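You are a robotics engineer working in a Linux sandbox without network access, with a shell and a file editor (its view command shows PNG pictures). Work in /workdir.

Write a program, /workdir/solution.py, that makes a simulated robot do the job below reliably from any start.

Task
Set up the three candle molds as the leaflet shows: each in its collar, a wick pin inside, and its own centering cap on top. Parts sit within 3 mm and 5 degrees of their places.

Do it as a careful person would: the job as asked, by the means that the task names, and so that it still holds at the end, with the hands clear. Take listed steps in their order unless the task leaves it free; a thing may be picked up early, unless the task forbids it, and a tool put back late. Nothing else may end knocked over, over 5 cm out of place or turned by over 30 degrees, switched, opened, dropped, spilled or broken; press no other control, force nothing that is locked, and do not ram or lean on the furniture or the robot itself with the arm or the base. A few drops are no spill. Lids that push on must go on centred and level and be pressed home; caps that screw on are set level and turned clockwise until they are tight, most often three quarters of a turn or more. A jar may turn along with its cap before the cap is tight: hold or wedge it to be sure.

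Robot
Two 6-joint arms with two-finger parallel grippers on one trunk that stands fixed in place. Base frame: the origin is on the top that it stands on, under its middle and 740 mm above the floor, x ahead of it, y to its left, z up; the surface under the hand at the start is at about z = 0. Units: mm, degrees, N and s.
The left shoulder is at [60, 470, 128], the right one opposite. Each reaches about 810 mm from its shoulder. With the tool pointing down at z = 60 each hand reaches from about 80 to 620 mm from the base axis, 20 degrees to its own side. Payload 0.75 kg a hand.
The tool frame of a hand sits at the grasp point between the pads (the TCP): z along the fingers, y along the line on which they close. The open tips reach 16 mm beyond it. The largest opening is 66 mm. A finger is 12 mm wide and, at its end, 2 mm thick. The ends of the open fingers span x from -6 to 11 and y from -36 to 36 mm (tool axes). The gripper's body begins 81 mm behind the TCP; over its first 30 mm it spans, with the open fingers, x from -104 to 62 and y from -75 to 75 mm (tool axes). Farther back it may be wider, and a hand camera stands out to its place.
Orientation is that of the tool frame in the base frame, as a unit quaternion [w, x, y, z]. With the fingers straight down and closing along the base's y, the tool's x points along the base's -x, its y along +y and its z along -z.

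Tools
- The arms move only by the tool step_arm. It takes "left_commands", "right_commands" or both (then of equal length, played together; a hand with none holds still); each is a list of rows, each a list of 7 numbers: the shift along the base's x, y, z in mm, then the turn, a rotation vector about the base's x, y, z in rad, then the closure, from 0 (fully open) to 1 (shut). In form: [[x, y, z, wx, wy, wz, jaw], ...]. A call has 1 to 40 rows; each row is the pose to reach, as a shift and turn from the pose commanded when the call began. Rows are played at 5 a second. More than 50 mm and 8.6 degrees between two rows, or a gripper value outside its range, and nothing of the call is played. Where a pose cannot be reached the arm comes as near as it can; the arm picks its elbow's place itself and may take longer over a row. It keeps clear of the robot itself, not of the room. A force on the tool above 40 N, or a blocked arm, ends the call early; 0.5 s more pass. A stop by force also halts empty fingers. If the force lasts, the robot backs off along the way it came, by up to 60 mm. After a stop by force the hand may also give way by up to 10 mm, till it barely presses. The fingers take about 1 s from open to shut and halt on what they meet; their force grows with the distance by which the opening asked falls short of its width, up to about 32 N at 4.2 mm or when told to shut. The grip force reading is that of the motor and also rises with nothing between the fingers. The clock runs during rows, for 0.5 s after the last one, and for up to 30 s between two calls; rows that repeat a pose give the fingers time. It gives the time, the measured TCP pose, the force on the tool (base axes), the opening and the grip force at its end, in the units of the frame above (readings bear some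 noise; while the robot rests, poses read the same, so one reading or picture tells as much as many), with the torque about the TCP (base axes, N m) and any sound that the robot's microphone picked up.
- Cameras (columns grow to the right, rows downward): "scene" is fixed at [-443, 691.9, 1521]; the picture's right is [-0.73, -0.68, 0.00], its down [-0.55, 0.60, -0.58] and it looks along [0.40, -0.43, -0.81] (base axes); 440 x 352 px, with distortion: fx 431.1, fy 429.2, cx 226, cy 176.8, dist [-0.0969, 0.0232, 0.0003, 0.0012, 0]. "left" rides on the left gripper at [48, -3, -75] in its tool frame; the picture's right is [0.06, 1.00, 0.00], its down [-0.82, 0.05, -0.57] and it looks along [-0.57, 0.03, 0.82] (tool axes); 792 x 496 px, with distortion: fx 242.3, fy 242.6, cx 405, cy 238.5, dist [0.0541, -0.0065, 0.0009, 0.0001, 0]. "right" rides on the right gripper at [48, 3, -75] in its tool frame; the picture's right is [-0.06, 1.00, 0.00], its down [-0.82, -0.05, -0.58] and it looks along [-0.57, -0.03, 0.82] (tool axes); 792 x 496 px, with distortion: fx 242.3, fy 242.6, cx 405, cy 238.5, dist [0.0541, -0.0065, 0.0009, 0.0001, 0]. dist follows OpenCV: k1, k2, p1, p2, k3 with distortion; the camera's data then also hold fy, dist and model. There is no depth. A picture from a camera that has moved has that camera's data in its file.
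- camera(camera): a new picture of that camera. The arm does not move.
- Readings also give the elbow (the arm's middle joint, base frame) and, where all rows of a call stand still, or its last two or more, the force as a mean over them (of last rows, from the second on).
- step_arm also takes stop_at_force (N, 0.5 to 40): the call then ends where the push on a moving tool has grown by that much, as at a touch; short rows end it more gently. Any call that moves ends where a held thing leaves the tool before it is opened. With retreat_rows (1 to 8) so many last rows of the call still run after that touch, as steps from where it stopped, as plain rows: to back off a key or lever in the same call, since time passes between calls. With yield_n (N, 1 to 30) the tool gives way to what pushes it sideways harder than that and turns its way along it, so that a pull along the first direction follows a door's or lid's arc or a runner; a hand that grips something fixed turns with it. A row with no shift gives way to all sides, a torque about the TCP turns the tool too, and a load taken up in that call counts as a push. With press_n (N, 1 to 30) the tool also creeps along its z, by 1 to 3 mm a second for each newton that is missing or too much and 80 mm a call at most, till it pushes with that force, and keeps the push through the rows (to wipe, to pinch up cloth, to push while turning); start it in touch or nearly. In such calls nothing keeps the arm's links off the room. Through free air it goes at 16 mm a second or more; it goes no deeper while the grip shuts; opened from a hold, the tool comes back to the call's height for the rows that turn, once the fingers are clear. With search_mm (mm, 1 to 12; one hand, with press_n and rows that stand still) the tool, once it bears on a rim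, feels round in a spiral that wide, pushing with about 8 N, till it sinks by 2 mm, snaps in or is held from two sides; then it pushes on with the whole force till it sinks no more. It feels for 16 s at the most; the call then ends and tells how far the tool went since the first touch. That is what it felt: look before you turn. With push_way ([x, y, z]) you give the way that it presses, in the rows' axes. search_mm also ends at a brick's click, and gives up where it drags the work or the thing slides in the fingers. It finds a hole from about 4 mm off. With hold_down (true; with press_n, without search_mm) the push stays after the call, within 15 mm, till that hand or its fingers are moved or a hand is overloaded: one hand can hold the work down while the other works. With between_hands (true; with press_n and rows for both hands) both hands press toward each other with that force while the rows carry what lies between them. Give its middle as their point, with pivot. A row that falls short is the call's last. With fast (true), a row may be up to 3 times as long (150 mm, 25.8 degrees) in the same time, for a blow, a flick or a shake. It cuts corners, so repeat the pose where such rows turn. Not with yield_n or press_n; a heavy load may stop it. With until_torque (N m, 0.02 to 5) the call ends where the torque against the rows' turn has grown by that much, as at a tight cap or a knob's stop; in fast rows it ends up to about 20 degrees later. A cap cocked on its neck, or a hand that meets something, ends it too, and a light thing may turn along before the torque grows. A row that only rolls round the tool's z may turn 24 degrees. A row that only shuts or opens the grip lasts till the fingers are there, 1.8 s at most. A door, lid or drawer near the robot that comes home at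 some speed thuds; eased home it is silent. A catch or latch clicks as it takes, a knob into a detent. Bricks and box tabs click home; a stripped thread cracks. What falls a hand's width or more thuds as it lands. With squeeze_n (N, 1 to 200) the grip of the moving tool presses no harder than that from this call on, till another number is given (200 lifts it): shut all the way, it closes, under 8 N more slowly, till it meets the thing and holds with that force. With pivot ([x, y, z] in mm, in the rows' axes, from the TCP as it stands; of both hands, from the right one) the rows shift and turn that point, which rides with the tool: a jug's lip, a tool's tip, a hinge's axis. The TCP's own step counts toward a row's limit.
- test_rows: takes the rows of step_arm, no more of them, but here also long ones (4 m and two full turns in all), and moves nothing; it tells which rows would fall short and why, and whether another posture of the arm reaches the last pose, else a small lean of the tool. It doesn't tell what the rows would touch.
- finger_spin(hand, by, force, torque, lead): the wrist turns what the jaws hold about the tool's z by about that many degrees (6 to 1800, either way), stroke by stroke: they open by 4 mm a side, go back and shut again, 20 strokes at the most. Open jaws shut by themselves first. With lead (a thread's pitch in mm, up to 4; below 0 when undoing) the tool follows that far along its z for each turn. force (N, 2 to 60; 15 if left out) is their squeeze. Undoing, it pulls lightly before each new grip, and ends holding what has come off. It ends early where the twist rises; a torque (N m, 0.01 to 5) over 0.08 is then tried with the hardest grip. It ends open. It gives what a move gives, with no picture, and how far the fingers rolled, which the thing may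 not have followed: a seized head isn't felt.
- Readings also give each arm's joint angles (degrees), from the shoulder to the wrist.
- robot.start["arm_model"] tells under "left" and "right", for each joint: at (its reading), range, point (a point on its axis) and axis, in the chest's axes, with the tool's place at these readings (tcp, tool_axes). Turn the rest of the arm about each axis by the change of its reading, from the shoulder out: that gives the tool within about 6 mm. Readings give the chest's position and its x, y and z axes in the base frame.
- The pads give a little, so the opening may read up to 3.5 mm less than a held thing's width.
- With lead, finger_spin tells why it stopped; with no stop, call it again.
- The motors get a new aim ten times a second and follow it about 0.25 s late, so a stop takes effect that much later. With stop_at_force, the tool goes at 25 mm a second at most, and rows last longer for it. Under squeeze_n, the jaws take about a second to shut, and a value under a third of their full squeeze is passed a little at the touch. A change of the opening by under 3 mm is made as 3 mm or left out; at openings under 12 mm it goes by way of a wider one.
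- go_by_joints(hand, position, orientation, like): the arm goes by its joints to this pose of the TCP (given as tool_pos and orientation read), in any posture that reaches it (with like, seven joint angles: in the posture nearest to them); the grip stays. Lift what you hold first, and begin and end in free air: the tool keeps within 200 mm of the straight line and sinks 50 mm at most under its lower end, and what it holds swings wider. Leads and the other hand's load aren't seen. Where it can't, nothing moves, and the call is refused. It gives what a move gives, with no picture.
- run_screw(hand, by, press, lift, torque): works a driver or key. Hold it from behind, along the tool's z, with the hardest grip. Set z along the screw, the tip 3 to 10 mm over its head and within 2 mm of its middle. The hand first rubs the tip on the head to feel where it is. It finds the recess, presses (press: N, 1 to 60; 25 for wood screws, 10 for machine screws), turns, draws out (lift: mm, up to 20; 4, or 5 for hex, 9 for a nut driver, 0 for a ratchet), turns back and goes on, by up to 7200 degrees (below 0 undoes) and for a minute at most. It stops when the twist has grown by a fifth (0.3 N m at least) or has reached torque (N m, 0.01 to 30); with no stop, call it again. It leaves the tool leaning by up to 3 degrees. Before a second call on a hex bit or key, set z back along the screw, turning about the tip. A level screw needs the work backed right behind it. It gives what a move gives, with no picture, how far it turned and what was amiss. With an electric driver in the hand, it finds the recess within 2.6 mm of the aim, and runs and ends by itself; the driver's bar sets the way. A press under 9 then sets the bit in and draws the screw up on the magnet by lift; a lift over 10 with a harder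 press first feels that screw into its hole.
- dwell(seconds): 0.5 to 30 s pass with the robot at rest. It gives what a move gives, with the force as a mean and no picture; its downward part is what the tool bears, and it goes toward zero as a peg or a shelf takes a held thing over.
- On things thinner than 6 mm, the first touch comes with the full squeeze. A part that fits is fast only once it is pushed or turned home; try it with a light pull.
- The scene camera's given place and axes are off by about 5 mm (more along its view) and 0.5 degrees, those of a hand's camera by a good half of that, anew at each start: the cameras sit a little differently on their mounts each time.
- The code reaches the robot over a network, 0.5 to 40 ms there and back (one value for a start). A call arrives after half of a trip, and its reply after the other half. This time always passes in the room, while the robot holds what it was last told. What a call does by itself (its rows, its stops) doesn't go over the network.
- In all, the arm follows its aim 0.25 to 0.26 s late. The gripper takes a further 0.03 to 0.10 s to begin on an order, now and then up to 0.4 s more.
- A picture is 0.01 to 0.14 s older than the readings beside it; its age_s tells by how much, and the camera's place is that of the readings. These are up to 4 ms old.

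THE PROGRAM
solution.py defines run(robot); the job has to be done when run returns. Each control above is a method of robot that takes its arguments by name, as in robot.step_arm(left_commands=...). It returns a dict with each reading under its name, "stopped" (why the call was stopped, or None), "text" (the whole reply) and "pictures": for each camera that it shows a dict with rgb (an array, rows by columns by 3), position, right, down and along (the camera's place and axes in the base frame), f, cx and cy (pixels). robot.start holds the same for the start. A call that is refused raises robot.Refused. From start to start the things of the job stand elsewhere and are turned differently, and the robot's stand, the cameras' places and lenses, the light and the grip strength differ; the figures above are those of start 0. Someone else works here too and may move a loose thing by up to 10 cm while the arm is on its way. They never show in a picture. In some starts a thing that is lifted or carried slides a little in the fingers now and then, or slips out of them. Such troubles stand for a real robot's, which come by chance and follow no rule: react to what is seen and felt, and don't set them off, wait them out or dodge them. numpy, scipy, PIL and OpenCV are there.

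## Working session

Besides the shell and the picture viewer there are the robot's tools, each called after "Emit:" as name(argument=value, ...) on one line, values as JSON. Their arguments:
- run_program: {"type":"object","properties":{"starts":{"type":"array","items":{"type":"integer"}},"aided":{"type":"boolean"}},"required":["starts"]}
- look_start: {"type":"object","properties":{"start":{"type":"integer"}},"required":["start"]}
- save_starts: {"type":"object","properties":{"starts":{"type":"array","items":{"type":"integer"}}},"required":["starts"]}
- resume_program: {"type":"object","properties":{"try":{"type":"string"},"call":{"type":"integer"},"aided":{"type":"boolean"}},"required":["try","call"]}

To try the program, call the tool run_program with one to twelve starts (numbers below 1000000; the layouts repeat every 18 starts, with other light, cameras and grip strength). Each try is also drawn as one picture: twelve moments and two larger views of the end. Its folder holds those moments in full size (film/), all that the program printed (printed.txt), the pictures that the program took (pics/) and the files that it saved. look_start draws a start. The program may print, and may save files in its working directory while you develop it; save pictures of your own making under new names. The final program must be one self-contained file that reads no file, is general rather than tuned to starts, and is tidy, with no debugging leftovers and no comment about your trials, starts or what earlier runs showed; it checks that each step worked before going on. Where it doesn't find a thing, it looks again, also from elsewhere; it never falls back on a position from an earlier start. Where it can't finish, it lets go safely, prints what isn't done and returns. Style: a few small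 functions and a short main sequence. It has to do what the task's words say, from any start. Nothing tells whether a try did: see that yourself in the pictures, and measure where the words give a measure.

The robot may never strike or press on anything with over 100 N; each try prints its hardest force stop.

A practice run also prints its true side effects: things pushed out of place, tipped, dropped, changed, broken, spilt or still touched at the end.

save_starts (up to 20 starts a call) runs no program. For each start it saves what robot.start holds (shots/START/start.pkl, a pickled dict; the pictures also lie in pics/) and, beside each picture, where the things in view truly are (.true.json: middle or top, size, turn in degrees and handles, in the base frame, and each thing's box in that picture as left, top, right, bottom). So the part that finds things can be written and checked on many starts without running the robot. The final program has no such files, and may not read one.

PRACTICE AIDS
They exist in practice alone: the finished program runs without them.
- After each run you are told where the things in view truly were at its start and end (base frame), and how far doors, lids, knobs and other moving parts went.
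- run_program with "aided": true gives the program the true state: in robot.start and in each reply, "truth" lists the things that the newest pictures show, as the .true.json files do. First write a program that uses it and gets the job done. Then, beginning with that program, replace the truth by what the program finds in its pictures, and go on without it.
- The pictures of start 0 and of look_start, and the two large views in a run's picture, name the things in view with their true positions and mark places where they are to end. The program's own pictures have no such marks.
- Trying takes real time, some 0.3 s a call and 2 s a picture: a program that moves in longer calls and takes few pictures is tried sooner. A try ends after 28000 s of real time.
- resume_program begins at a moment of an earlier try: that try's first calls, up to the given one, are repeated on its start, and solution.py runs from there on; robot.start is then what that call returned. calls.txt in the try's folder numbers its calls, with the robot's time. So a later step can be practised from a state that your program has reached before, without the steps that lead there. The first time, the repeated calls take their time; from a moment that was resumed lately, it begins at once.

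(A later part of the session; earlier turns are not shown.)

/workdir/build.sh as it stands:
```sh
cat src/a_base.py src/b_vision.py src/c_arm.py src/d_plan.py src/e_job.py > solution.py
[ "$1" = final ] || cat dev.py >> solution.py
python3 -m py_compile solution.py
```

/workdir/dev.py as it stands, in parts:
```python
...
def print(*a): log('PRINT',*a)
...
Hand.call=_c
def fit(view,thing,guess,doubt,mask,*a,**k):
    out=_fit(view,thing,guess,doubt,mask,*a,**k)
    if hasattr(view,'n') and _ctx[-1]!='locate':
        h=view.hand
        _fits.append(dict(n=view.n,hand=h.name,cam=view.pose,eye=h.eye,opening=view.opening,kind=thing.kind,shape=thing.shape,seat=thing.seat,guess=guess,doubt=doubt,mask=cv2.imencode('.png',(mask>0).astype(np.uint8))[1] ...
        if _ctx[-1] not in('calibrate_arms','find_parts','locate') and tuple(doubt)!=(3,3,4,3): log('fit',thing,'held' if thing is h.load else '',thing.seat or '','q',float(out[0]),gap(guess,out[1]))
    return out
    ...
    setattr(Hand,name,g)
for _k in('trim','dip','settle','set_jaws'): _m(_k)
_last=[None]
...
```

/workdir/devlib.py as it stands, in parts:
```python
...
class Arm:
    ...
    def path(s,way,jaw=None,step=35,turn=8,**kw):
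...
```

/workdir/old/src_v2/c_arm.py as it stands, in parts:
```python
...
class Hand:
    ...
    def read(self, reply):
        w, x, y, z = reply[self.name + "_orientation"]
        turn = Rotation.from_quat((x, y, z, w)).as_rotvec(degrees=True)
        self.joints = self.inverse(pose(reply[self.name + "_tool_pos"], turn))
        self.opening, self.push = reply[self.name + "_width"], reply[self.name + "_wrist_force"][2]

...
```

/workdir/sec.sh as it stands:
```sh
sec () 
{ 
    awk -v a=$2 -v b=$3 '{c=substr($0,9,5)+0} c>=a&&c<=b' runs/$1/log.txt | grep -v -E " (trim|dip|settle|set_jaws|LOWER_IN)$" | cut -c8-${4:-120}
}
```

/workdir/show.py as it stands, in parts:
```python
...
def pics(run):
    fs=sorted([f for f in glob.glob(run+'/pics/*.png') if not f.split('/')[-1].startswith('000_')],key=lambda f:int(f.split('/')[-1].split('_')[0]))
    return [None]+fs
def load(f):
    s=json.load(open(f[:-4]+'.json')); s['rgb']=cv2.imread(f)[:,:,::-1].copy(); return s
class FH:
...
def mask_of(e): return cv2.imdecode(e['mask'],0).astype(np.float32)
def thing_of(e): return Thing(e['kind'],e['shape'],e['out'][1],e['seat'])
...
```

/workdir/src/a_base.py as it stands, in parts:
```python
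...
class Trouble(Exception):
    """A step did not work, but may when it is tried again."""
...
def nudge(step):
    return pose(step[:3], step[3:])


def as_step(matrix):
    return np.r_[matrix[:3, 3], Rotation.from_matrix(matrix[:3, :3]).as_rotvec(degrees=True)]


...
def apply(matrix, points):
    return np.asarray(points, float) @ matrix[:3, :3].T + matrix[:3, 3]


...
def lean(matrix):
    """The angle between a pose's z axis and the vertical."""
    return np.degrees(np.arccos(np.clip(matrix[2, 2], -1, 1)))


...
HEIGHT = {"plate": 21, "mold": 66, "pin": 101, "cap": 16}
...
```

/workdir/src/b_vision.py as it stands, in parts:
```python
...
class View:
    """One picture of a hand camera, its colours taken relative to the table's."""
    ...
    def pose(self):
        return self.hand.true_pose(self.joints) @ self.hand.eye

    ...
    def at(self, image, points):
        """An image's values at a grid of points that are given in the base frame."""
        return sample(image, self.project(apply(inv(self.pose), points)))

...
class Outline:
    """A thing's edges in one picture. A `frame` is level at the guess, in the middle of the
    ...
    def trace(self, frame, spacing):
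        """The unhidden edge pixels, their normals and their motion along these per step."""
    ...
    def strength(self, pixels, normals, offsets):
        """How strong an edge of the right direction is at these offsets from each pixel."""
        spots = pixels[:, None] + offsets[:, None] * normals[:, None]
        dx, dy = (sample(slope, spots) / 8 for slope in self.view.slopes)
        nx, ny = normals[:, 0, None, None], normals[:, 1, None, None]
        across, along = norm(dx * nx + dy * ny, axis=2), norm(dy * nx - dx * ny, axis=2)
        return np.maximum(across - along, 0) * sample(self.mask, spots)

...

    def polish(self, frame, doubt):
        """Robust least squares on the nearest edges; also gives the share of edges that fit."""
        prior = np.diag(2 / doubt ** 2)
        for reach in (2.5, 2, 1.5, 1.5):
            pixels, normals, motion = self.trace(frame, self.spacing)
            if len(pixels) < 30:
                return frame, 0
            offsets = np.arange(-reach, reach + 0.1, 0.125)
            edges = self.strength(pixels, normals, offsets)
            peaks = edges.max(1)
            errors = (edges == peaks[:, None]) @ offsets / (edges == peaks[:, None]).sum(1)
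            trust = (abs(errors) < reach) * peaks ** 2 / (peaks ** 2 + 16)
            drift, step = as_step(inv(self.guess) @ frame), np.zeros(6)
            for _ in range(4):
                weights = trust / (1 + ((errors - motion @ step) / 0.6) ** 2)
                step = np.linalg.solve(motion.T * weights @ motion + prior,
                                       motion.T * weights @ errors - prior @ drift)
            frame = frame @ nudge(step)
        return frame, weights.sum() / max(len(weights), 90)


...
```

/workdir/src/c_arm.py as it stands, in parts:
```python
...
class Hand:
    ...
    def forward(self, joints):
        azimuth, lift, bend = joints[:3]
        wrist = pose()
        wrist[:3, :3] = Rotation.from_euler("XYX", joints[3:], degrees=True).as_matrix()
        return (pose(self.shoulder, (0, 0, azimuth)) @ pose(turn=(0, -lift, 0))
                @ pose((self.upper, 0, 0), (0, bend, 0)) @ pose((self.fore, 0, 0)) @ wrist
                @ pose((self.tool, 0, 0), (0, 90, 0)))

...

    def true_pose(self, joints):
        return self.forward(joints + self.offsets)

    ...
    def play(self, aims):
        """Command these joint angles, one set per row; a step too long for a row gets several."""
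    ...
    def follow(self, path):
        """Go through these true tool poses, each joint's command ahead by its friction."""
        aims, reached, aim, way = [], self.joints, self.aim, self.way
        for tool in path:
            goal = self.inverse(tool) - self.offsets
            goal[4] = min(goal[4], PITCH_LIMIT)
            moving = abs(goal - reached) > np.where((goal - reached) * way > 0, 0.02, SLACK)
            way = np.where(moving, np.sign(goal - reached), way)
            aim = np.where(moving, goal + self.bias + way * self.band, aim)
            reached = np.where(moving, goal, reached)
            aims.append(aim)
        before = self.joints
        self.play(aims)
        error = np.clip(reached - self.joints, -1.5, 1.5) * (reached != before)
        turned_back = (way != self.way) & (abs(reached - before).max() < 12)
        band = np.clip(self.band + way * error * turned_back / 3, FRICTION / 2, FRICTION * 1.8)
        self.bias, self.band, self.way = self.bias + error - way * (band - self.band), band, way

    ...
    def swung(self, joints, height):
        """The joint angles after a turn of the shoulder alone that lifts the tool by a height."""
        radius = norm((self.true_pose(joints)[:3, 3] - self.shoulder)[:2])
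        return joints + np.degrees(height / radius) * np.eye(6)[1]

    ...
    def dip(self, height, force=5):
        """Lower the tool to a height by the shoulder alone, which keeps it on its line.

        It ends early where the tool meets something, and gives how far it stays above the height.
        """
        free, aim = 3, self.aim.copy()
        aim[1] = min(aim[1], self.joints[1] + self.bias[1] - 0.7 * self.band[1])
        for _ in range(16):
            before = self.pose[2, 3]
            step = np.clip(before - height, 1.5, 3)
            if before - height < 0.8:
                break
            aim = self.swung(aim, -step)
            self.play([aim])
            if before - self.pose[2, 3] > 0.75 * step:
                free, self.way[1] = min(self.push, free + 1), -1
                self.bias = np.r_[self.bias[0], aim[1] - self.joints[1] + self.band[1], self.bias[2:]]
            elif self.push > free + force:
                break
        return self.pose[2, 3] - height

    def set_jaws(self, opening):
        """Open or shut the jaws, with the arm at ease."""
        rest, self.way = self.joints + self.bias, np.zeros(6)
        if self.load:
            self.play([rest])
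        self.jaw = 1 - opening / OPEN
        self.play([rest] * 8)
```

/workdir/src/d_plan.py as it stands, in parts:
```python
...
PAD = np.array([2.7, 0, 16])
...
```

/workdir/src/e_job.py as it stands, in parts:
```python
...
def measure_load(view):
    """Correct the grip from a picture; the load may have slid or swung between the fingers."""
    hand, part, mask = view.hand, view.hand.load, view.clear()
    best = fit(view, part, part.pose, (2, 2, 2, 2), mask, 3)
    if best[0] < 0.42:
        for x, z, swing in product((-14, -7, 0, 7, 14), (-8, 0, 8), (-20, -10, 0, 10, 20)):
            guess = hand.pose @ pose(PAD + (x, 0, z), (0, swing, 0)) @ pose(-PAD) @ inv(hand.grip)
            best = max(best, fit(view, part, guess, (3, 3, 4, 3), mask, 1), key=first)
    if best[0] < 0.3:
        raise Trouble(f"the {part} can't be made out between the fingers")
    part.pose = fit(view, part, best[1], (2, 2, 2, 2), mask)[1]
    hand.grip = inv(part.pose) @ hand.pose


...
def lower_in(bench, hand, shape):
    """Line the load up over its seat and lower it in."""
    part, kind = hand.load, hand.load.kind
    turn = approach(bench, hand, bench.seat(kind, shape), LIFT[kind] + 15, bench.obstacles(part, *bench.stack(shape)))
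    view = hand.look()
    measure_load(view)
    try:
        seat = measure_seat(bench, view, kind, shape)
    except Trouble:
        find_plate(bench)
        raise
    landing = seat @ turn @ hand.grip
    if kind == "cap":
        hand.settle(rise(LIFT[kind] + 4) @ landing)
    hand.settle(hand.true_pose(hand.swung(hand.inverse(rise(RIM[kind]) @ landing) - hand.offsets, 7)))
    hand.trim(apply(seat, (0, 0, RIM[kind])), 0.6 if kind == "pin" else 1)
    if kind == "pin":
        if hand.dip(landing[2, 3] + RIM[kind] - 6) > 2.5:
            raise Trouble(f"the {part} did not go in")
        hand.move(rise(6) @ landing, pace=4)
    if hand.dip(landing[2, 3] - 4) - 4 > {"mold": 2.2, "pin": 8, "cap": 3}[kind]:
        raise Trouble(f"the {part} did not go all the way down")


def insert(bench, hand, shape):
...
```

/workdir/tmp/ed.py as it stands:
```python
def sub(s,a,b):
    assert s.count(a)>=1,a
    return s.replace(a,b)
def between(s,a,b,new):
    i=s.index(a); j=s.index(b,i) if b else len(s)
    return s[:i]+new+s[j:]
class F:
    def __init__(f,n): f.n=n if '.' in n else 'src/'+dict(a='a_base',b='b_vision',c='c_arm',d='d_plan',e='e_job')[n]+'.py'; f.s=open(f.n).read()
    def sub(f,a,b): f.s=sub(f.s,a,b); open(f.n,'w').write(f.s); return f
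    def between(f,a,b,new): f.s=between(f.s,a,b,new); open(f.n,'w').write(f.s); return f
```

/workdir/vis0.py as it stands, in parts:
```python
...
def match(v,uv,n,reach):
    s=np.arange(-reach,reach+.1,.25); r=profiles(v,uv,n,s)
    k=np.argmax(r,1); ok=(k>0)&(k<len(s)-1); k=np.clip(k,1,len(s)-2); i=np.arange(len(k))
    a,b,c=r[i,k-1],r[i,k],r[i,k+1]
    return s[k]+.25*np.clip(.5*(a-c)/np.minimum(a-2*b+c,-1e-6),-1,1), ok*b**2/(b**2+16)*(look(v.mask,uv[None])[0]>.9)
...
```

View /workdir/tmp/a.png

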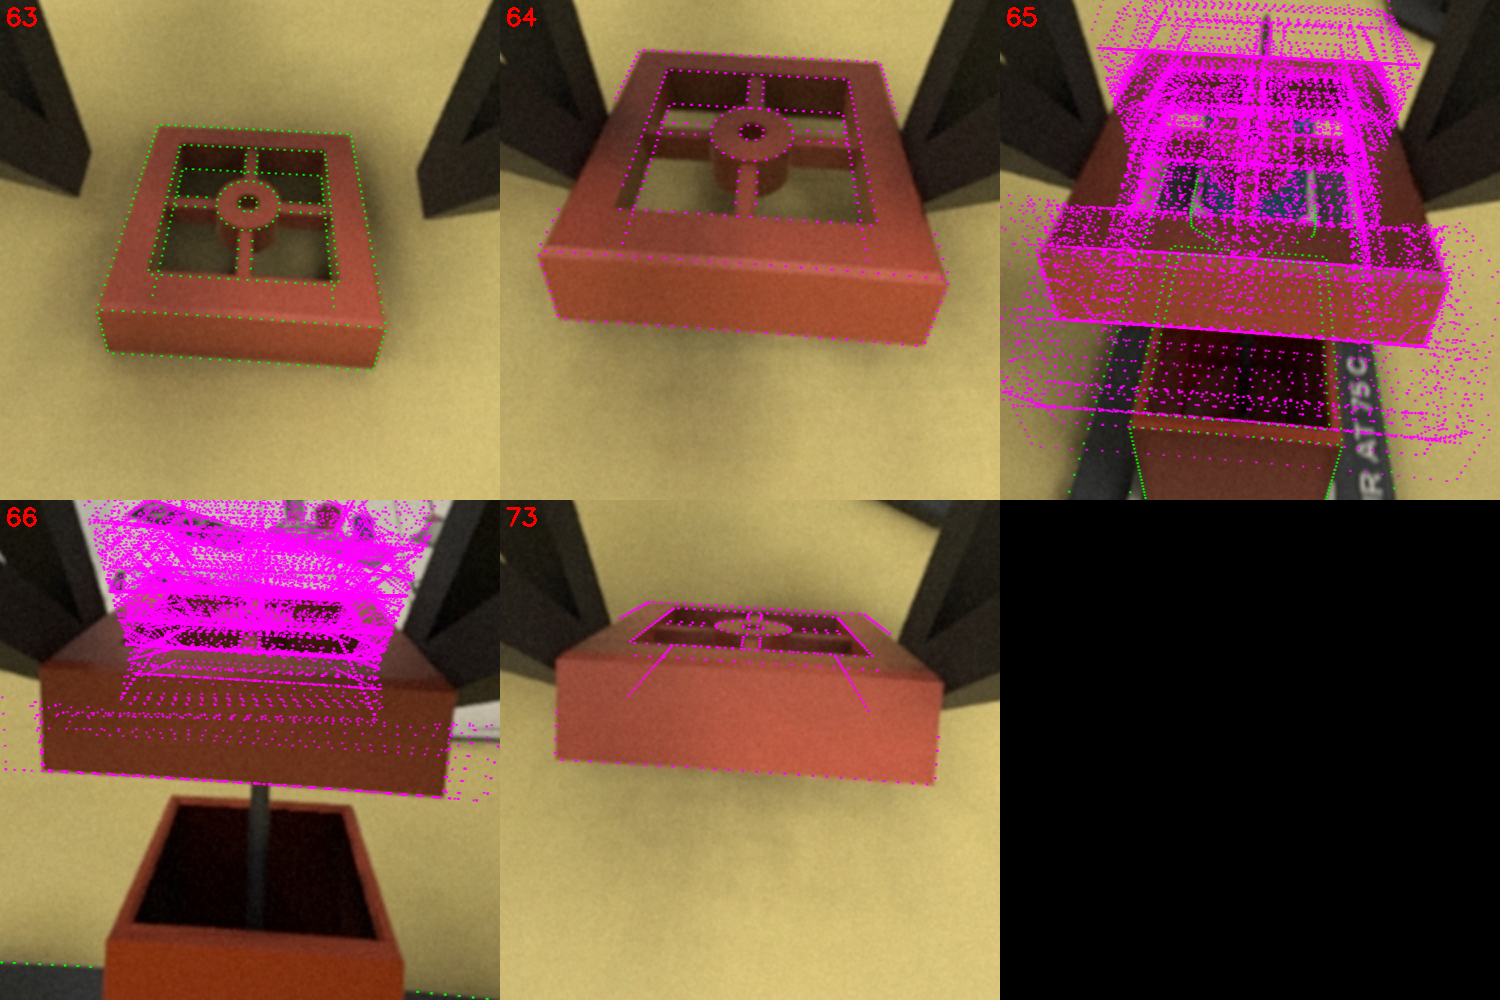

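```bash
cd /workdir; python3 - <<'E'
import sys; sys.path.insert(0,'.')
from show import *
np.set_printoptions(suppress=True,precision=1)
F=pickle.load(open(f'runs/027_start89/fits.pkl','rb'))
for n in (64,65,66):
    E=[f for f in F if f['n']==n and f['kind']=='cap']
    T=E[0]['cam']@inv(E[0]['eye']); print(n,'tool',T[:3,3],'z',T[:3,2],'y',T[:3,1])
    for f in (E[0],E[-1]): print('  guess',apply(f['guess'],(0,0,8)),round(lean(f['guess'])),'out',apply(f['out'][1],(0,0,8)),round(lean(f['out'][1])),'%.2f'%f['out'][0],'in tool',apply(inv(T)@f['out'][1],(0,0,8)))
E
. ./sec.sh; sec 027_start89 284 296 150 | cut -c1-130; sed -n 285,297p runs/027_start89/calls.txt
```

```text
64 tool [238.6 187.6  37.6] z [ 0.3 -0.2 -0.9] y [ 0.4  0.9 -0. ]
  guess [242.  186.3  25.4] 1 out [240.5 186.4  26.6] 1 0.43 in tool [ 1.9  0.1 11.1]
  guess [240.5 186.4  26.6] 1 out [240.5 186.4  26.6] 1 0.43 in tool [ 1.9  0.  11.1]
65 tool [250.5 -92.7 144.2] z [ 0.  -0.4 -0.9] y [ 1.   0.1 -0. ]
  guess [250.7 -94.8 133.1] 1 out [250.7 -94.6 133.2] 1 0.38 in tool [ 2.1  0.  10.9]
  guess [ 251.4 -107.5  140.2] 31 out [ 251.2 -107.7  140. ] 31 0.54 in tool [-12.6  -0.7   9.2]
66 tool [238.4 -94.  123.8] z [ 0.8  0.1 -0.6] y [-0.1  1.   0. ]
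  guess [253.3 -93.4 128.3] 1 out [253.2 -93.  132.3] 4 0.27 in tool [-15.8  -0.2   6.6]
  guess [246.  -93.2 116.7] 8 out [246.1 -93.2 116.7] 8 0.47 in tool [ 0.9  0.1 10.5]
c284   [pic 64 left ] 
c284   fit square cap held  q 0.43 [-1.6  0.2  1.1  0.4  1.3  0.3]
c284   fit square cap held  q 0.43 [-0.  0.  0.  0.  0.  0.]
c284   -> width 54.20 (8s)
c284 INSERT left square cap square
c287     [pic 65 left ] 
c287     fit square cap held  q 0.38 [-0.   0.2  0.1  0.3  0.2 -0.1]
c287     fit square cap held  q 0.54 [-0.1 -0.2 -0.1  0.  -0.2  0.3]
c287     fit plate   q 0.48 [ 0.5 -1.  -1.2  0.   0.1 -0. ]
c287     fit square mold  square q 0.41 [-0.6  0.1  0.6 -0.  -0.   0.2]
c289     settled [ 0.8  0.9  0.6 -0.1  0.1 -0.1]
c292     settled [ 0.1 -0.4  1.8 -0.3 -0.  -0. ]
c293     . [ 0.4 -0.6  7.7 -0.8 -0.3  0.1] F 11.50 w 54.20
c293     dip -> 18.55 F 11.50
c293     TROUBLE the square cap did not go all the way down
c293   PRINT the square cap did not go all the way down
c296     [pic 66 left ] 
c296     fit square cap held  q 0.27 [ 0.   0.7  4.1  2.1 -1.4  0.3]
c296     fit square cap held  q 0.47 [ 0.  0. -0. -0. -0.  0.]
c296     fit plate   q 0.30 [ 1.  -0.4 -0.4 -0.   0.2 -0.3]
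c296     fit plate   q 0.33 [ 0.7  0.   0.3 -0.4  0.9 -0.7]
285 469.2 s step_arm
286 471.4 s step_arm
287 471.4 s camera
288 478.5 s step_arm
289 479.2 s step_arm
290 480.9 s step_arm
291 482.2 s step_arm
292 482.9 s step_arm
293 483.6 s step_arm
294 492.5 s step_arm
295 493.8 s step_arm
296 493.8 s camera
297 506.6 s step_arm
```

```bash
cd /workdir; cat > tmp/ml.py <<'E'
import sys; sys.path.insert(0,'.')
from show import *
np.set_printoptions(suppress=True,precision=0)
Q={}
for run in sorted(glob.glob('runs/02[0-9]_start*')+glob.glob('runs/03[0-9]_start*')):
    try: F=pickle.load(open(run+'/fits.pkl','rb'))
    except Exception: continue
    T={-e['n']:e['truth'] for e in F if e['ctx']=='truth'}; N={}
    for e in F:
        if e['ctx']!='truth' and e.get('held') and e['ctx']!='confirm': N.setdefault(e['n'],[]).append(e)
    for n,E in N.items():
        a,b=E[0],E[-1]; h=HEIGHT[a['kind']]/2; c=lambda p:apply(p,(0,0,h)); name=a['shape'][0]+a['kind'][0]
        X=[x for x in T.get(n) or [] if a['kind'] in x['name']]
        if not X: continue
        x=min(X,key=lambda x:norm(c(a['guess'])-x['centre'])); Q.setdefault(name,[]).append(a['out'][0])
        moved=norm(c(a['guess'])-c(b['out'][1])); 
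        if len(E)>3 or moved>4 or abs(lean(b['out'][1])-x['tilt'])>4.5:
            print(run[5:8],run[-2:],n,name,'q %.2f %.2f'%(a['out'][0],max(e['out'][0] for e in E)),'moved %.0f'%moved,'lean g/o/t %.0f %.0f %d'%(lean(a['guess']),lean(b['out'][1]),x['tilt']),'err g/o %.0f %.0f'%(norm(c(a['guess'])-x['centre']),norm(c(b['out'][1])-x['centre'])))
for k,v in Q.items(): print(k,len(v),*['%.2f'%q for q in np.percentile(v,(0,3,10,50,90))])
E
python3 -m tmp.ml
```

```text
020 37 57 rc q 0.59 0.59 moved 5 lean g/o/t 0 2 2 err g/o 8 6
020 37 64 sc q 0.47 0.47 moved 5 lean g/o/t 1 3 1 err g/o 9 6
020 38 64 rc q 0.31 0.31 moved 2 lean g/o/t 2 8 33 err g/o 3 1
020 40 44 rp q 0.23 0.47 moved 6 lean g/o/t 1 5 5 err g/o 6 3
020 40 57 rc q 0.25 0.36 moved 1 lean g/o/t 1 11 36 err g/o 3 3
020 41 27 sm q 0.25 0.28 moved 7 lean g/o/t 1 4 1 err g/o 19 23
020 41 28 sm q 0.23 0.27 moved 7 lean g/o/t 1 1 0 err g/o 19 23
020 41 29 sm q 0.21 0.25 moved 7 lean g/o/t 0 0 0 err g/o 19 23
020 41 30 sm q 0.21 0.27 moved 8 lean g/o/t 0 1 0 err g/o 19 23
020 41 31 sm q 0.10 0.24 moved 17 lean g/o/t 1 1 3 err g/o 18 10
020 43 38 hm q 0.51 0.51 moved 6 lean g/o/t 1 1 2 err g/o 6 3
022 51 34 hm q 0.41 0.41 moved 0 lean g/o/t 0 0 0 err g/o 1 1
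022 52 73 hc q 0.41 0.41 moved 0 lean g/o/t 0 0 1 err g/o 3 2
022 55 21 rm q 0.39 0.41 moved 1 lean g/o/t 1 0 0 err g/o 6 6
023 64 49 rp q 0.40 0.57 moved 14 lean g/o/t 0 0 1 err g/o 14 3
023 64 50 rp q 0.01 0.01 moved 29 lean g/o/t 1 19 100 err g/o 264 291
023 66 30 sm q 0.40 0.46 moved 3 lean g/o/t 0 1 1 err g/o 4 5
024 75 82 rp q 0.39 0.46 moved 6 lean g/o/t 101 91 100 err g/o 8 7
024 75 83 rp q 0.49 0.55 moved 3 lean g/o/t 1 2 10 err g/o 5 5
024 76 112 hc q 0.57 0.57 moved 9 lean g/o/t 1 1 1 err g/o 10 2
025 77 54 hm q 0.38 0.38 moved 2 lean g/o/t 89 91 90 err g/o 8 6
025 77 55 hm q 0.39 0.39 moved 1 lean g/o/t 18 17 17 err g/o 6 7
025 77 69 hm q 0.47 0.47 moved 4 lean g/o/t 0 1 0 err g/o 7 6
025 77 127 sc q 0.42 0.45 moved 2 lean g/o/t 179 179 179 err g/o 8 6
025 77 128 sc q 0.49 0.49 moved 7 lean g/o/t 62 65 66 err g/o 12 7
025 78 99 hc q 0.41 0.45 moved 14 lean g/o/t 2 29 0 err g/o 5 15
025 80 48 hm q 0.48 0.49 moved 2 lean g/o/t 18 18 162 err g/o 1 2
025 80 58 hm q 0.38 0.42 moved 10 lean g/o/t 179 162 180 err g/o 2 10
025 81 58 hm q 0.47 0.47 moved 7 lean g/o/t 1 1 1 err g/o 7 3
025 81 63 rp q 0.65 0.67 moved 4 lean g/o/t 1 1 1 err g/o 7 10
025 81 64 rp q 0.67 0.76 moved 8 lean g/o/t 1 1 1 err g/o 9 2
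025 81 77 rp q 0.77 0.79 moved 5 lean g/o/t 0 1 1 err g/o 6 4
025 81 123 sc q 0.61 0.61 moved 6 lean g/o/t 1 1 1 err g/o 5 2
025 81 143 hc q 0.54 0.54 moved 4 lean g/o/t 1 2 2 err g/o 4 2
027 83 21 rm q 0.35 0.40 moved 13 lean g/o/t 1 17 0 err g/o 3 16
027 83 22 rm q 0.34 0.55 moved 14 lean g/o/t 1 17 17 err g/o 14 3
027 83 72 hc q 0.42 0.43 moved 2 lean g/o/t 1 2 1 err g/o 3 4
027 84 21 rm q 0.47 0.49 moved 5 lean g/o/t 1 2 2 err g/o 5 3
027 84 32 hm q 0.41 0.47 moved 1 lean g/o/t 1 2 1 err g/o 4 4
027 84 46 rp q 0.68 0.69 moved 4 lean g/o/t 1 1 0 err g/o 5 3
027 85 50 hm q 0.41 0.41 moved 3 lean g/o/t 90 88 90 err g/o 4 3
027 85 78 rp q 0.73 0.74 moved 5 lean g/o/t 1 2 1 err g/o 7 6
027 85 83 rc q 0.51 0.51 moved 5 lean g/o/t 2 3 2 err g/o 7 7
027 85 88 sc q 0.44 0.44 moved 5 lean g/o/t 1 1 1 err g/o 6 7
027 85 89 sc q 0.41 0.42 moved 0 lean g/o/t 1 1 2 err g/o 6 6
027 86 33 hm q 0.50 0.50 moved 6 lean g/o/t 1 4 2 err g/o 6 5
027 86 77 hc q 0.25 0.48 moved 7 lean g/o/t 1 6 7 err g/o 6 3
027 89 29 rm q 0.60 0.62 moved 4 lean g/o/t 1 1 1 err g/o 7 6
027 89 65 sc q 0.38 0.54 moved 15 lean g/o/t 1 31 0 err g/o 5 13
027 89 66 sc q 0.27 0.47 moved 14 lean g/o/t 1 8 9 err g/o 16 5
027 89 73 sc q 0.46 0.46 moved 5 lean g/o/t 30 36 35 err g/o 8 5
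027 89 102 hc q 0.50 0.50 moved 4 lean g/o/t 0 0 1 err g/o 4 4
027 90 39 hm q 0.41 0.41 moved 0 lean g/o/t 1 1 2 err g/o 4 4
027 91 31 rm q 0.56 0.56 moved 6 lean g/o/t 0 1 1 err g/o 8 6
027 91 43 hm q 0.48 0.48 moved 6 lean g/o/t 1 1 1 err g/o 8 6
027 91 67 rc q 0.30 0.63 moved 10 lean g/o/t 0 2 2 err g/o 12 6
027 92 36 hm q 0.29 0.66 moved 18 lean g/o/t 0 0 0 err g/o 16 3
027 92 45 hm q 0.40 0.43 moved 6 lean g/o/t 86 97 87 err g/o 2 5
027 92 46 hm q 0.37 0.47 moved 9 lean g/o/t 1 19 11 err g/o 4 5
027 92 62 rp q 0.40 0.49 moved 6 lean g/o/t 0 1 1 err g/o 8 2
027 94 37 rp q 0.41 0.44 moved 5 lean g/o/t 2 4 2 err g/o 1 5
rm 140 0.34 0.42 0.45 0.53 0.60
sm 135 0.10 0.25 0.44 0.53 0.59
hm 140 0.29 0.39 0.42 0.55 0.61
rp 295 0.01 0.42 0.49 0.59 0.75
rc 109 0.25 0.44 0.47 0.53 0.56
sc 78 0.27 0.42 0.44 0.48 0.53
hc 79 0.25 0.42 0.43 0.49 0.54
```

```bash
cd /workdir; cat > tmp/ml2.py <<'E'
import sys; sys.path.insert(0,'.')
from show import *
from scipy.spatial import KDTree
def feats(v,t,p,mask):
    o=Outline(v,t,p,mask); px,nr,_=o.trace(o.guess,0.7)
    if len(px)<30: return 0,0,1
    off=np.arange(-1.5,1.6,.125); E=o.strength(px,nr,off); pk=E.max(1); err=(E==pk[:,None])@off/(E==pk[:,None]).sum(1)
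    w=(abs(err)<1.5)*pk**2/(pk**2+16)/(1+(err/.6)**2)
    cells={}
    for c,x in zip(map(tuple,(px/3).astype(int)),w): cells[c]=max(cells.get(c,0),x)
    W=np.array(list(cells.values())); return w.mean(),W.sum(),len(W)
out=[]
for run in sorted(glob.glob('runs/02[2-9]_start*')):
    try: F=pickle.load(open(run+'/fits.pkl','rb'))
    except Exception: continue
    T={-e['n']:e['truth'] for e in F if e['ctx']=='truth'}; N={}; P=pics(run)
    for e in F:
        if e['ctx']!='truth' and e.get('held') and e['ctx']!='confirm': N.setdefault(e['n'],[]).append(e)
    for n,E in N.items():
        if len(E)<10: continue
        a=E[0]; h=HEIGHT[a['kind']]/2; c=lambda p:apply(p,(0,0,h)); X=[x for x in T.get(n) or [] if a['kind'] in x['name']]
        if not X: continue
        x=min(X,key=lambda x:norm(c(a['guess'])-x['centre'])); v=View(FH(a),load(P[n])); m=mask_of(a)
        if norm(c(a['guess'])-x['centre'])>40: continue
        out.append((f"{run[5:8]} {run[-2:]} {n} {a['shape'][0]+a['kind'][0]}",np.array([(e['out'][0],*feats(v,thing_of(e),e['out'][1],m),norm(c(e['out'][1])-x['centre']),abs(lean(e['out'][1])-x['tilt'])) for e in E[:-1]])))
pickle.dump(out,open('tmp/ml2.pkl','wb'))
E
python3 -m tmp.ml2; cat > tmp/ml3.py <<'E'
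import pickle,numpy as np
for name,A in pickle.load(open('tmp/ml2.pkl','rb')):
    q,m,s,n,e,l=A.T; S={'q':q,'share':s/n,'s':s,'s-.25':s-.25*n,'s2/n':s*s/n}; txt=''
    for k,v in S.items():
        i=v.argmax(); txt+=f' | {k} {v[i]/v[0]:.2f} e{e[i]:.0f} l{l[i]:.0f}'+('*' if l[i]>5 or e[i]>e.min()+6 else '')
    print(name,f'e{e[0]:.0f} l{l[0]:.0f}',txt)
E
python3 tmp/ml3.py
```

```text
022 51 34 hm e1 l0  | q 1.01 e1 l0 | share 1.01 e1 l0 | s 1.02 e1 l0 | s-.25 1.03 e1 l0 | s2/n 1.03 e1 l0
022 52 73 hc e2 l1  | q 1.01 e2 l1 | share 1.01 e3 l1 | s 1.02 e2 l1 | s-.25 1.03 e2 l1 | s2/n 1.03 e2 l1
022 55 21 rm e6 l0  | q 1.04 e6 l0 | share 1.03 e6 l0 | s 1.03 e6 l0 | s-.25 1.06 e6 l0 | s2/n 1.05 e6 l0
023 64 49 rp e12 l0  | q 1.41 e3 l0 | share 1.73 e3 l0 | s 1.72 e3 l0 | s-.25 2.68 e3 l0 | s2/n 2.98 e3 l0
023 66 30 sm e4 l0  | q 1.16 e5 l0 | share 1.15 e5 l0 | s 1.11 e5 l0 | s-.25 1.36 e5 l0 | s2/n 1.27 e5 l0
024 75 82 rp e9 l1  | q 1.19 e7 l9* | share 1.32 e18 l1* | s 1.34 e7 l9* | s-.25 1.40 e7 l9* | s2/n 1.40 e7 l9*
025 77 54 hm e6 l1  | q 1.01 e5 l0 | share 1.02 e6 l1 | s 1.02 e6 l1 | s-.25 1.04 e6 l1 | s2/n 1.04 e6 l1
025 77 55 hm e7 l0  | q 1.00 e7 l0 | share 1.01 e7 l0 | s 1.00 e7 l0 | s-.25 1.01 e7 l0 | s2/n 1.01 e7 l0
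025 77 127 sc e6 l0  | q 1.08 e6 l0 | share 1.02 e6 l0 | s 1.02 e6 l0 | s-.25 1.04 e6 l0 | s2/n 1.04 e6 l0
025 78 99 hc e5 l2  | q 1.10 e15 l29* | share 1.02 e4 l0 | s 1.02 e5 l2 | s-.25 1.03 e5 l2 | s2/n 1.03 e5 l2
025 80 58 hm e2 l1  | q 1.10 e10 l18* | share 1.01 e2 l1 | s 1.01 e2 l1 | s-.25 1.02 e2 l1 | s2/n 1.02 e2 l1
027 83 21 rm e3 l1  | q 1.13 e16 l17* | share 1.05 e2 l1 | s 1.06 e2 l1 | s-.25 1.13 e2 l1 | s2/n 1.11 e2 l1
027 83 22 rm e14 l16  | q 1.61 e3 l0 | share 1.77 e3 l0 | s 2.32 e3 l0 | s-.25 5.36 e3 l0 | s2/n 4.11 e3 l0
027 83 72 hc e4 l1  | q 1.02 e4 l1 | share 1.01 e4 l1 | s 1.00 e4 l1 | s-.25 1.01 e4 l1 | s2/n 1.01 e4 l1
027 84 32 hm e4 l1  | q 1.14 e5 l0 | share 1.00 e5 l0 | s 1.02 e5 l0 | s-.25 1.02 e5 l0 | s2/n 1.02 e5 l0
027 85 50 hm e3 l1  | q 1.00 e3 l2 | share 1.00 e3 l1 | s 1.00 e3 l2 | s-.25 1.00 e3 l1 | s2/n 1.00 e3 l1
027 85 89 sc e6 l1  | q 1.01 e6 l1 | share 1.01 e6 l1 | s 1.01 e6 l1 | s-.25 1.02 e6 l1 | s2/n 1.02 e6 l1
027 86 77 hc e9 l5  | q 1.95 e3 l1 | share 2.07 e3 l1 | s 1.94 e3 l1 | s-.25 16.93 e3 l1 | s2/n 4.00 e3 l1
027 89 65 sc e5 l1  | q 1.41 e13 l31* | share 1.01 e5 l2 | s 1.01 e5 l2 | s-.25 1.02 e5 l2 | s2/n 1.02 e5 l2
027 89 66 sc e19 l5  | q 1.76 e5 l1 | share 1.72 e5 l1 | s 4.28 e5 l1 | s-.25 10.16 e5 l1 | s2/n 7.35 e5 l1
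027 90 39 hm e4 l1  | q 1.01 e4 l1 | share 1.00 e4 l1 | s 1.01 e4 l1 | s-.25 1.01 e4 l1 | s2/n 1.01 e4 l1
027 91 67 rc e11 l1  | q 2.06 e6 l0 | share 2.25 e6 l0 | s 2.18 e6 l0 | s-.25 7.92 e6 l0 | s2/n 4.88 e6 l0
027 92 36 hm e13 l1  | q 2.23 e3 l0 | share 3.30 e3 l0 | s 3.51 e3 l0 | s-.25 -20.11 e3 l0 | s2/n 11.60 e3 l0
027 92 45 hm e2 l1  | q 1.08 e5 l10* | share 1.04 e6 l15* | s 1.02 e10 l23* | s-.25 1.07 e6 l15* | s2/n 1.05 e6 l15*
027 92 46 hm e3 l8  | q 1.27 e5 l8* | share 1.42 e5 l8* | s 1.43 e5 l8* | s-.25 2.34 e5 l8* | s2/n 2.02 e5 l8*
027 92 62 rp e6 l0  | q 1.21 e2 l0 | share 1.19 e1 l4 | s 1.22 e1 l4 | s-.25 1.40 e1 l4 | s2/n 1.46 e1 l4
027 94 37 rp e1 l0  | q 1.04 e4 l1 | share 1.06 e6 l3 | s 1.05 e6 l3 | s-.25 1.10 e6 l3 | s2/n 1.12 e6 l3
```

```bash
cd /workdir; python3 - <<'E'
import sys; sys.path.insert(0,'.')
from show import *
np.set_printoptions(suppress=True,precision=0)
R=[]
for run in sorted(glob.glob('runs/027_start*')):
    F=pickle.load(open(run+'/fits.pkl','rb')); seen=set()
    for e in F:
        if e['ctx']=='lower_in' and e.get('held') and e['n'] not in seen:
            seen.add(e['n']); z={'mold':21,'pin':76,'cap':115}[e['kind']]+22; T=e['cam']@inv(e['eye'])
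            R.append((norm(T[:2,3]-(60,470 if e['hand']=='left' else -470)),e['guess'][2,3]-z))
R=np.array(R)
for lo in range(300,700,50):
    r=R[(R[:,0]>=lo)&(R[:,0]<lo+50),1]
    if len(r): print(lo,len(r),np.percentile(r,(0,10,50,90,100)))
E
```

```text
300 14 [-4. -2.  1.  7.  9.]
350 22 [-7. -4.  2.  5.  7.]
400 18 [-8. -5. -1.  5.  6.]
450 36 [-9. -6. -2.  3.  7.]
500 17 [-8. -6. -4. -1.  1.]
550 19 [-17. -12.  -4.   2.   2.]
600 2 [-13. -12.  -9.  -7.  -6.]
```

```bash
cd /workdir; python3 - <<'E'
import sys; sys.path.insert(0,'.')
from show import *
np.set_printoptions(suppress=True,precision=4)
R=[]
for run in sorted(glob.glob('runs/02[457]_start*')):
    F=pickle.load(open(run+'/fits.pkl','rb')); seen=set(); prev=None
    for e in F:
        if e['ctx']!='truth' and e.get('held') and e['n'] not in seen:
            seen.add(e['n']); z={'mold':21,'pin':76,'cap':115}[e['kind']]+22; T=e['cam']@inv(e['eye'])
            r=norm(T[:2,3]-(60,470 if e['hand']=='left' else -470)); w=norm((T[:3,3]-200*T[:3,2])[:2]-(60,470 if e['hand']=='left' else -470))
            if e['ctx']=='lower_in' and prev and prev[0]=='pick' and lean(e['guess'])<5: R.append((r,prev[1],w,prev[2],e['guess'][2,3]-z))
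            prev=(e['ctx'],r,w)
R=np.array(R); y=np.degrees(R[:,4]/R[:,0]); print(len(R),y.std())
for name,A in (('r',np.c_[R[:,0]-R[:,1],np.ones(len(R))]),('r,rp',np.c_[R[:,0],R[:,1],np.ones(len(R))]),('w',np.c_[R[:,2]-R[:,3],np.ones(len(R))]),('all',np.c_[R[:,:4],np.ones(len(R))])):
    c=np.linalg.lstsq(A,y,rcond=None)[0]; print(name,c,(y-A@c).std())
E
```

```text
179 0.610324242495766
r [-0.0032  0.1236] 0.313582839742617
r,rp [-0.0028  0.0033 -0.1109] 0.31178375301335476
w [-0.0031  0.1249] 0.3105219000695479
all [ 0.0013 -0.0006 -0.0042  0.0039 -0.0263] 0.30917581748207423
```

```bash
cd /workdir; python3 - <<'E'
exec(open('tmp/ed.py').read())
F('b').between('''    def polish(self''','''def fit(view''','''    def match(self, pixels, normals, reach):
        """How far off each pixel the strongest edge lies, and how much it can be trusted."""
        offsets = np.arange(-reach, reach + 0.1, 0.125)
        edges = self.strength(pixels, normals, offsets)
        peaks = edges.max(1)
        errors = (edges == peaks[:, None]) @ offsets / (edges == peaks[:, None]).sum(1)
        return errors, (abs(errors) < reach) * peaks ** 2 / (peaks ** 2 + 16)

    def polish(self, frame, doubt):
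        """Robust least squares on the nearest edges; also gives the share of edges that fit."""
        prior = np.diag(2 / doubt ** 2)
        for reach in (2.5, 2, 1.5, 1.5):
            pixels, normals, motion = self.trace(frame, self.spacing)
            if len(pixels) < 30:
                return frame, 0
            errors, trust = self.match(pixels, normals, reach)
            drift, step = as_step(inv(self.guess) @ frame), np.zeros(6)
            for _ in range(4):
                weights = trust / (1 + ((errors - motion @ step) / 0.6) ** 2)
                step = np.linalg.solve(motion.T * weights @ motion + prior,
                                       motion.T * weights @ errors - prior @ drift)
            frame = frame @ nudge(step)
        return frame, weights.sum() / max(len(weights), 90)

    def support(self):
        """How much of the picture the guess explains. Edges that fall on one spot count once."""
        pixels, normals, _ = self.trace(self.guess, 0.7)
        if len(pixels) < 30:
            return 0
        errors, trust = self.match(pixels, normals, 1.5)
        spots = np.unique(pixels // 3, axis=0, return_inverse=True)[1].ravel()
        weights = np.zeros(spots.max() + 1)
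        np.maximum.at(weights, spots, trust / (1 + (errors / 0.6) ** 2))
        return weights.sum() * weights.mean()


''')
F('e').between('''    best = fit(view, part, part.pose, (2, 2, 2, 2), mask, 3)''','''    hand.grip = inv(part.pose) @ hand.pose
''','''    fits = [fit(view, part, part.pose, (2, 2, 2, 2), mask, 3)]
    if fits[0][0] < 0.46:
        for x, z, swing in product((-14, -7, 0, 7, 14), (-8, 0, 8), range(-33, 34, 11)):
            guess = hand.pose @ pose(PAD + (x, 0, z), (0, swing, 0)) @ pose(-PAD) @ inv(hand.grip)
            fits.append(fit(view, part, guess, (3, 3, 4, 3), mask, 1))
    scores = [Outline(view, part, place, mask).support() for _, place in fits]
    quality, place = fits[np.argmax([1.15 * scores[0], *scores[1:]])]
    if quality < 0.3:
        raise Trouble(f"the {part} can't be made out between the fingers")
    part.pose = fit(view, part, place, (2, 2, 2, 2), mask)[1]
''').sub('''    if hand.dip(landing[2, 3] - 4) - 4 > {"mold": 2.2, "pin": 8, "cap": 3}[kind]:
        raise Trouble(f"the {part} did not go all the way down")
''','''    for stuck in (False, True):
        if stuck:
            hand.wiggle()
        if hand.dip(landing[2, 3] - 4) - 4 < {"mold": 2.2, "pin": 8, "cap": 3}[kind]:
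            return
    raise Trouble(f"the {part} did not go all the way down")
''')
F('c').sub('''SLACK = ''','''DROOP = np.array([0, 0.0032, 0, 0, 0, 0])
SLACK = ''').sub('''    def true_pose(self, joints):''','''    def radius(self, joints):
        """How far out from the shoulder the tool is."""
        return norm((self.forward(joints)[:3, 3] - self.shoulder)[:2])

    def true_pose(self, joints):''').sub('''        radius = norm((self.true_pose(joints)[:3, 3] - self.shoulder)[:2])
        return joints + np.degrees(height / radius) * np.eye(6)[1]''','''        return joints + np.degrees(height / self.radius(joints)) * np.eye(6)[1]''').sub('''each joint's command ahead by its friction."""''','''each joint's command ahead by its friction and sag."""''').sub('''            aim = np.where(moving, goal + self.bias + way * self.band, aim)
''','''            bias = self.bias + DROOP * (self.radius(goal) - self.radius(self.joints))
            aim = np.where(moving, goal + bias + way * self.band, aim)
''').sub('''self.bias, self.band, self.way = self.bias + error - way''','''self.bias, self.band, self.way = bias + error - way''').sub('''free, self.way[1] = min(self.push, free + 1), -1''','''free, self.way[1] = np.clip(self.push, 0, free + 1), -1''').sub('''    def set_jaws(''','''    def wiggle(self):
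        """Stir and twist the wrist a little while the push stays on, to ease a tight fit."""
        angles = np.radians(range(0, 720, 60))
        stirs = np.c_[np.zeros((12, 3)), 0.7 * np.sin(angles), 0.7 * np.cos(angles), 2 * np.sin(1.5 * angles)]
        self.play([*(self.aim + stirs), self.aim])

    def set_jaws(''')
F('dev.py').sub("for _k in('trim',","for _k in('wiggle','trim',")
E
sh build.sh
```

```text
(no output)
```

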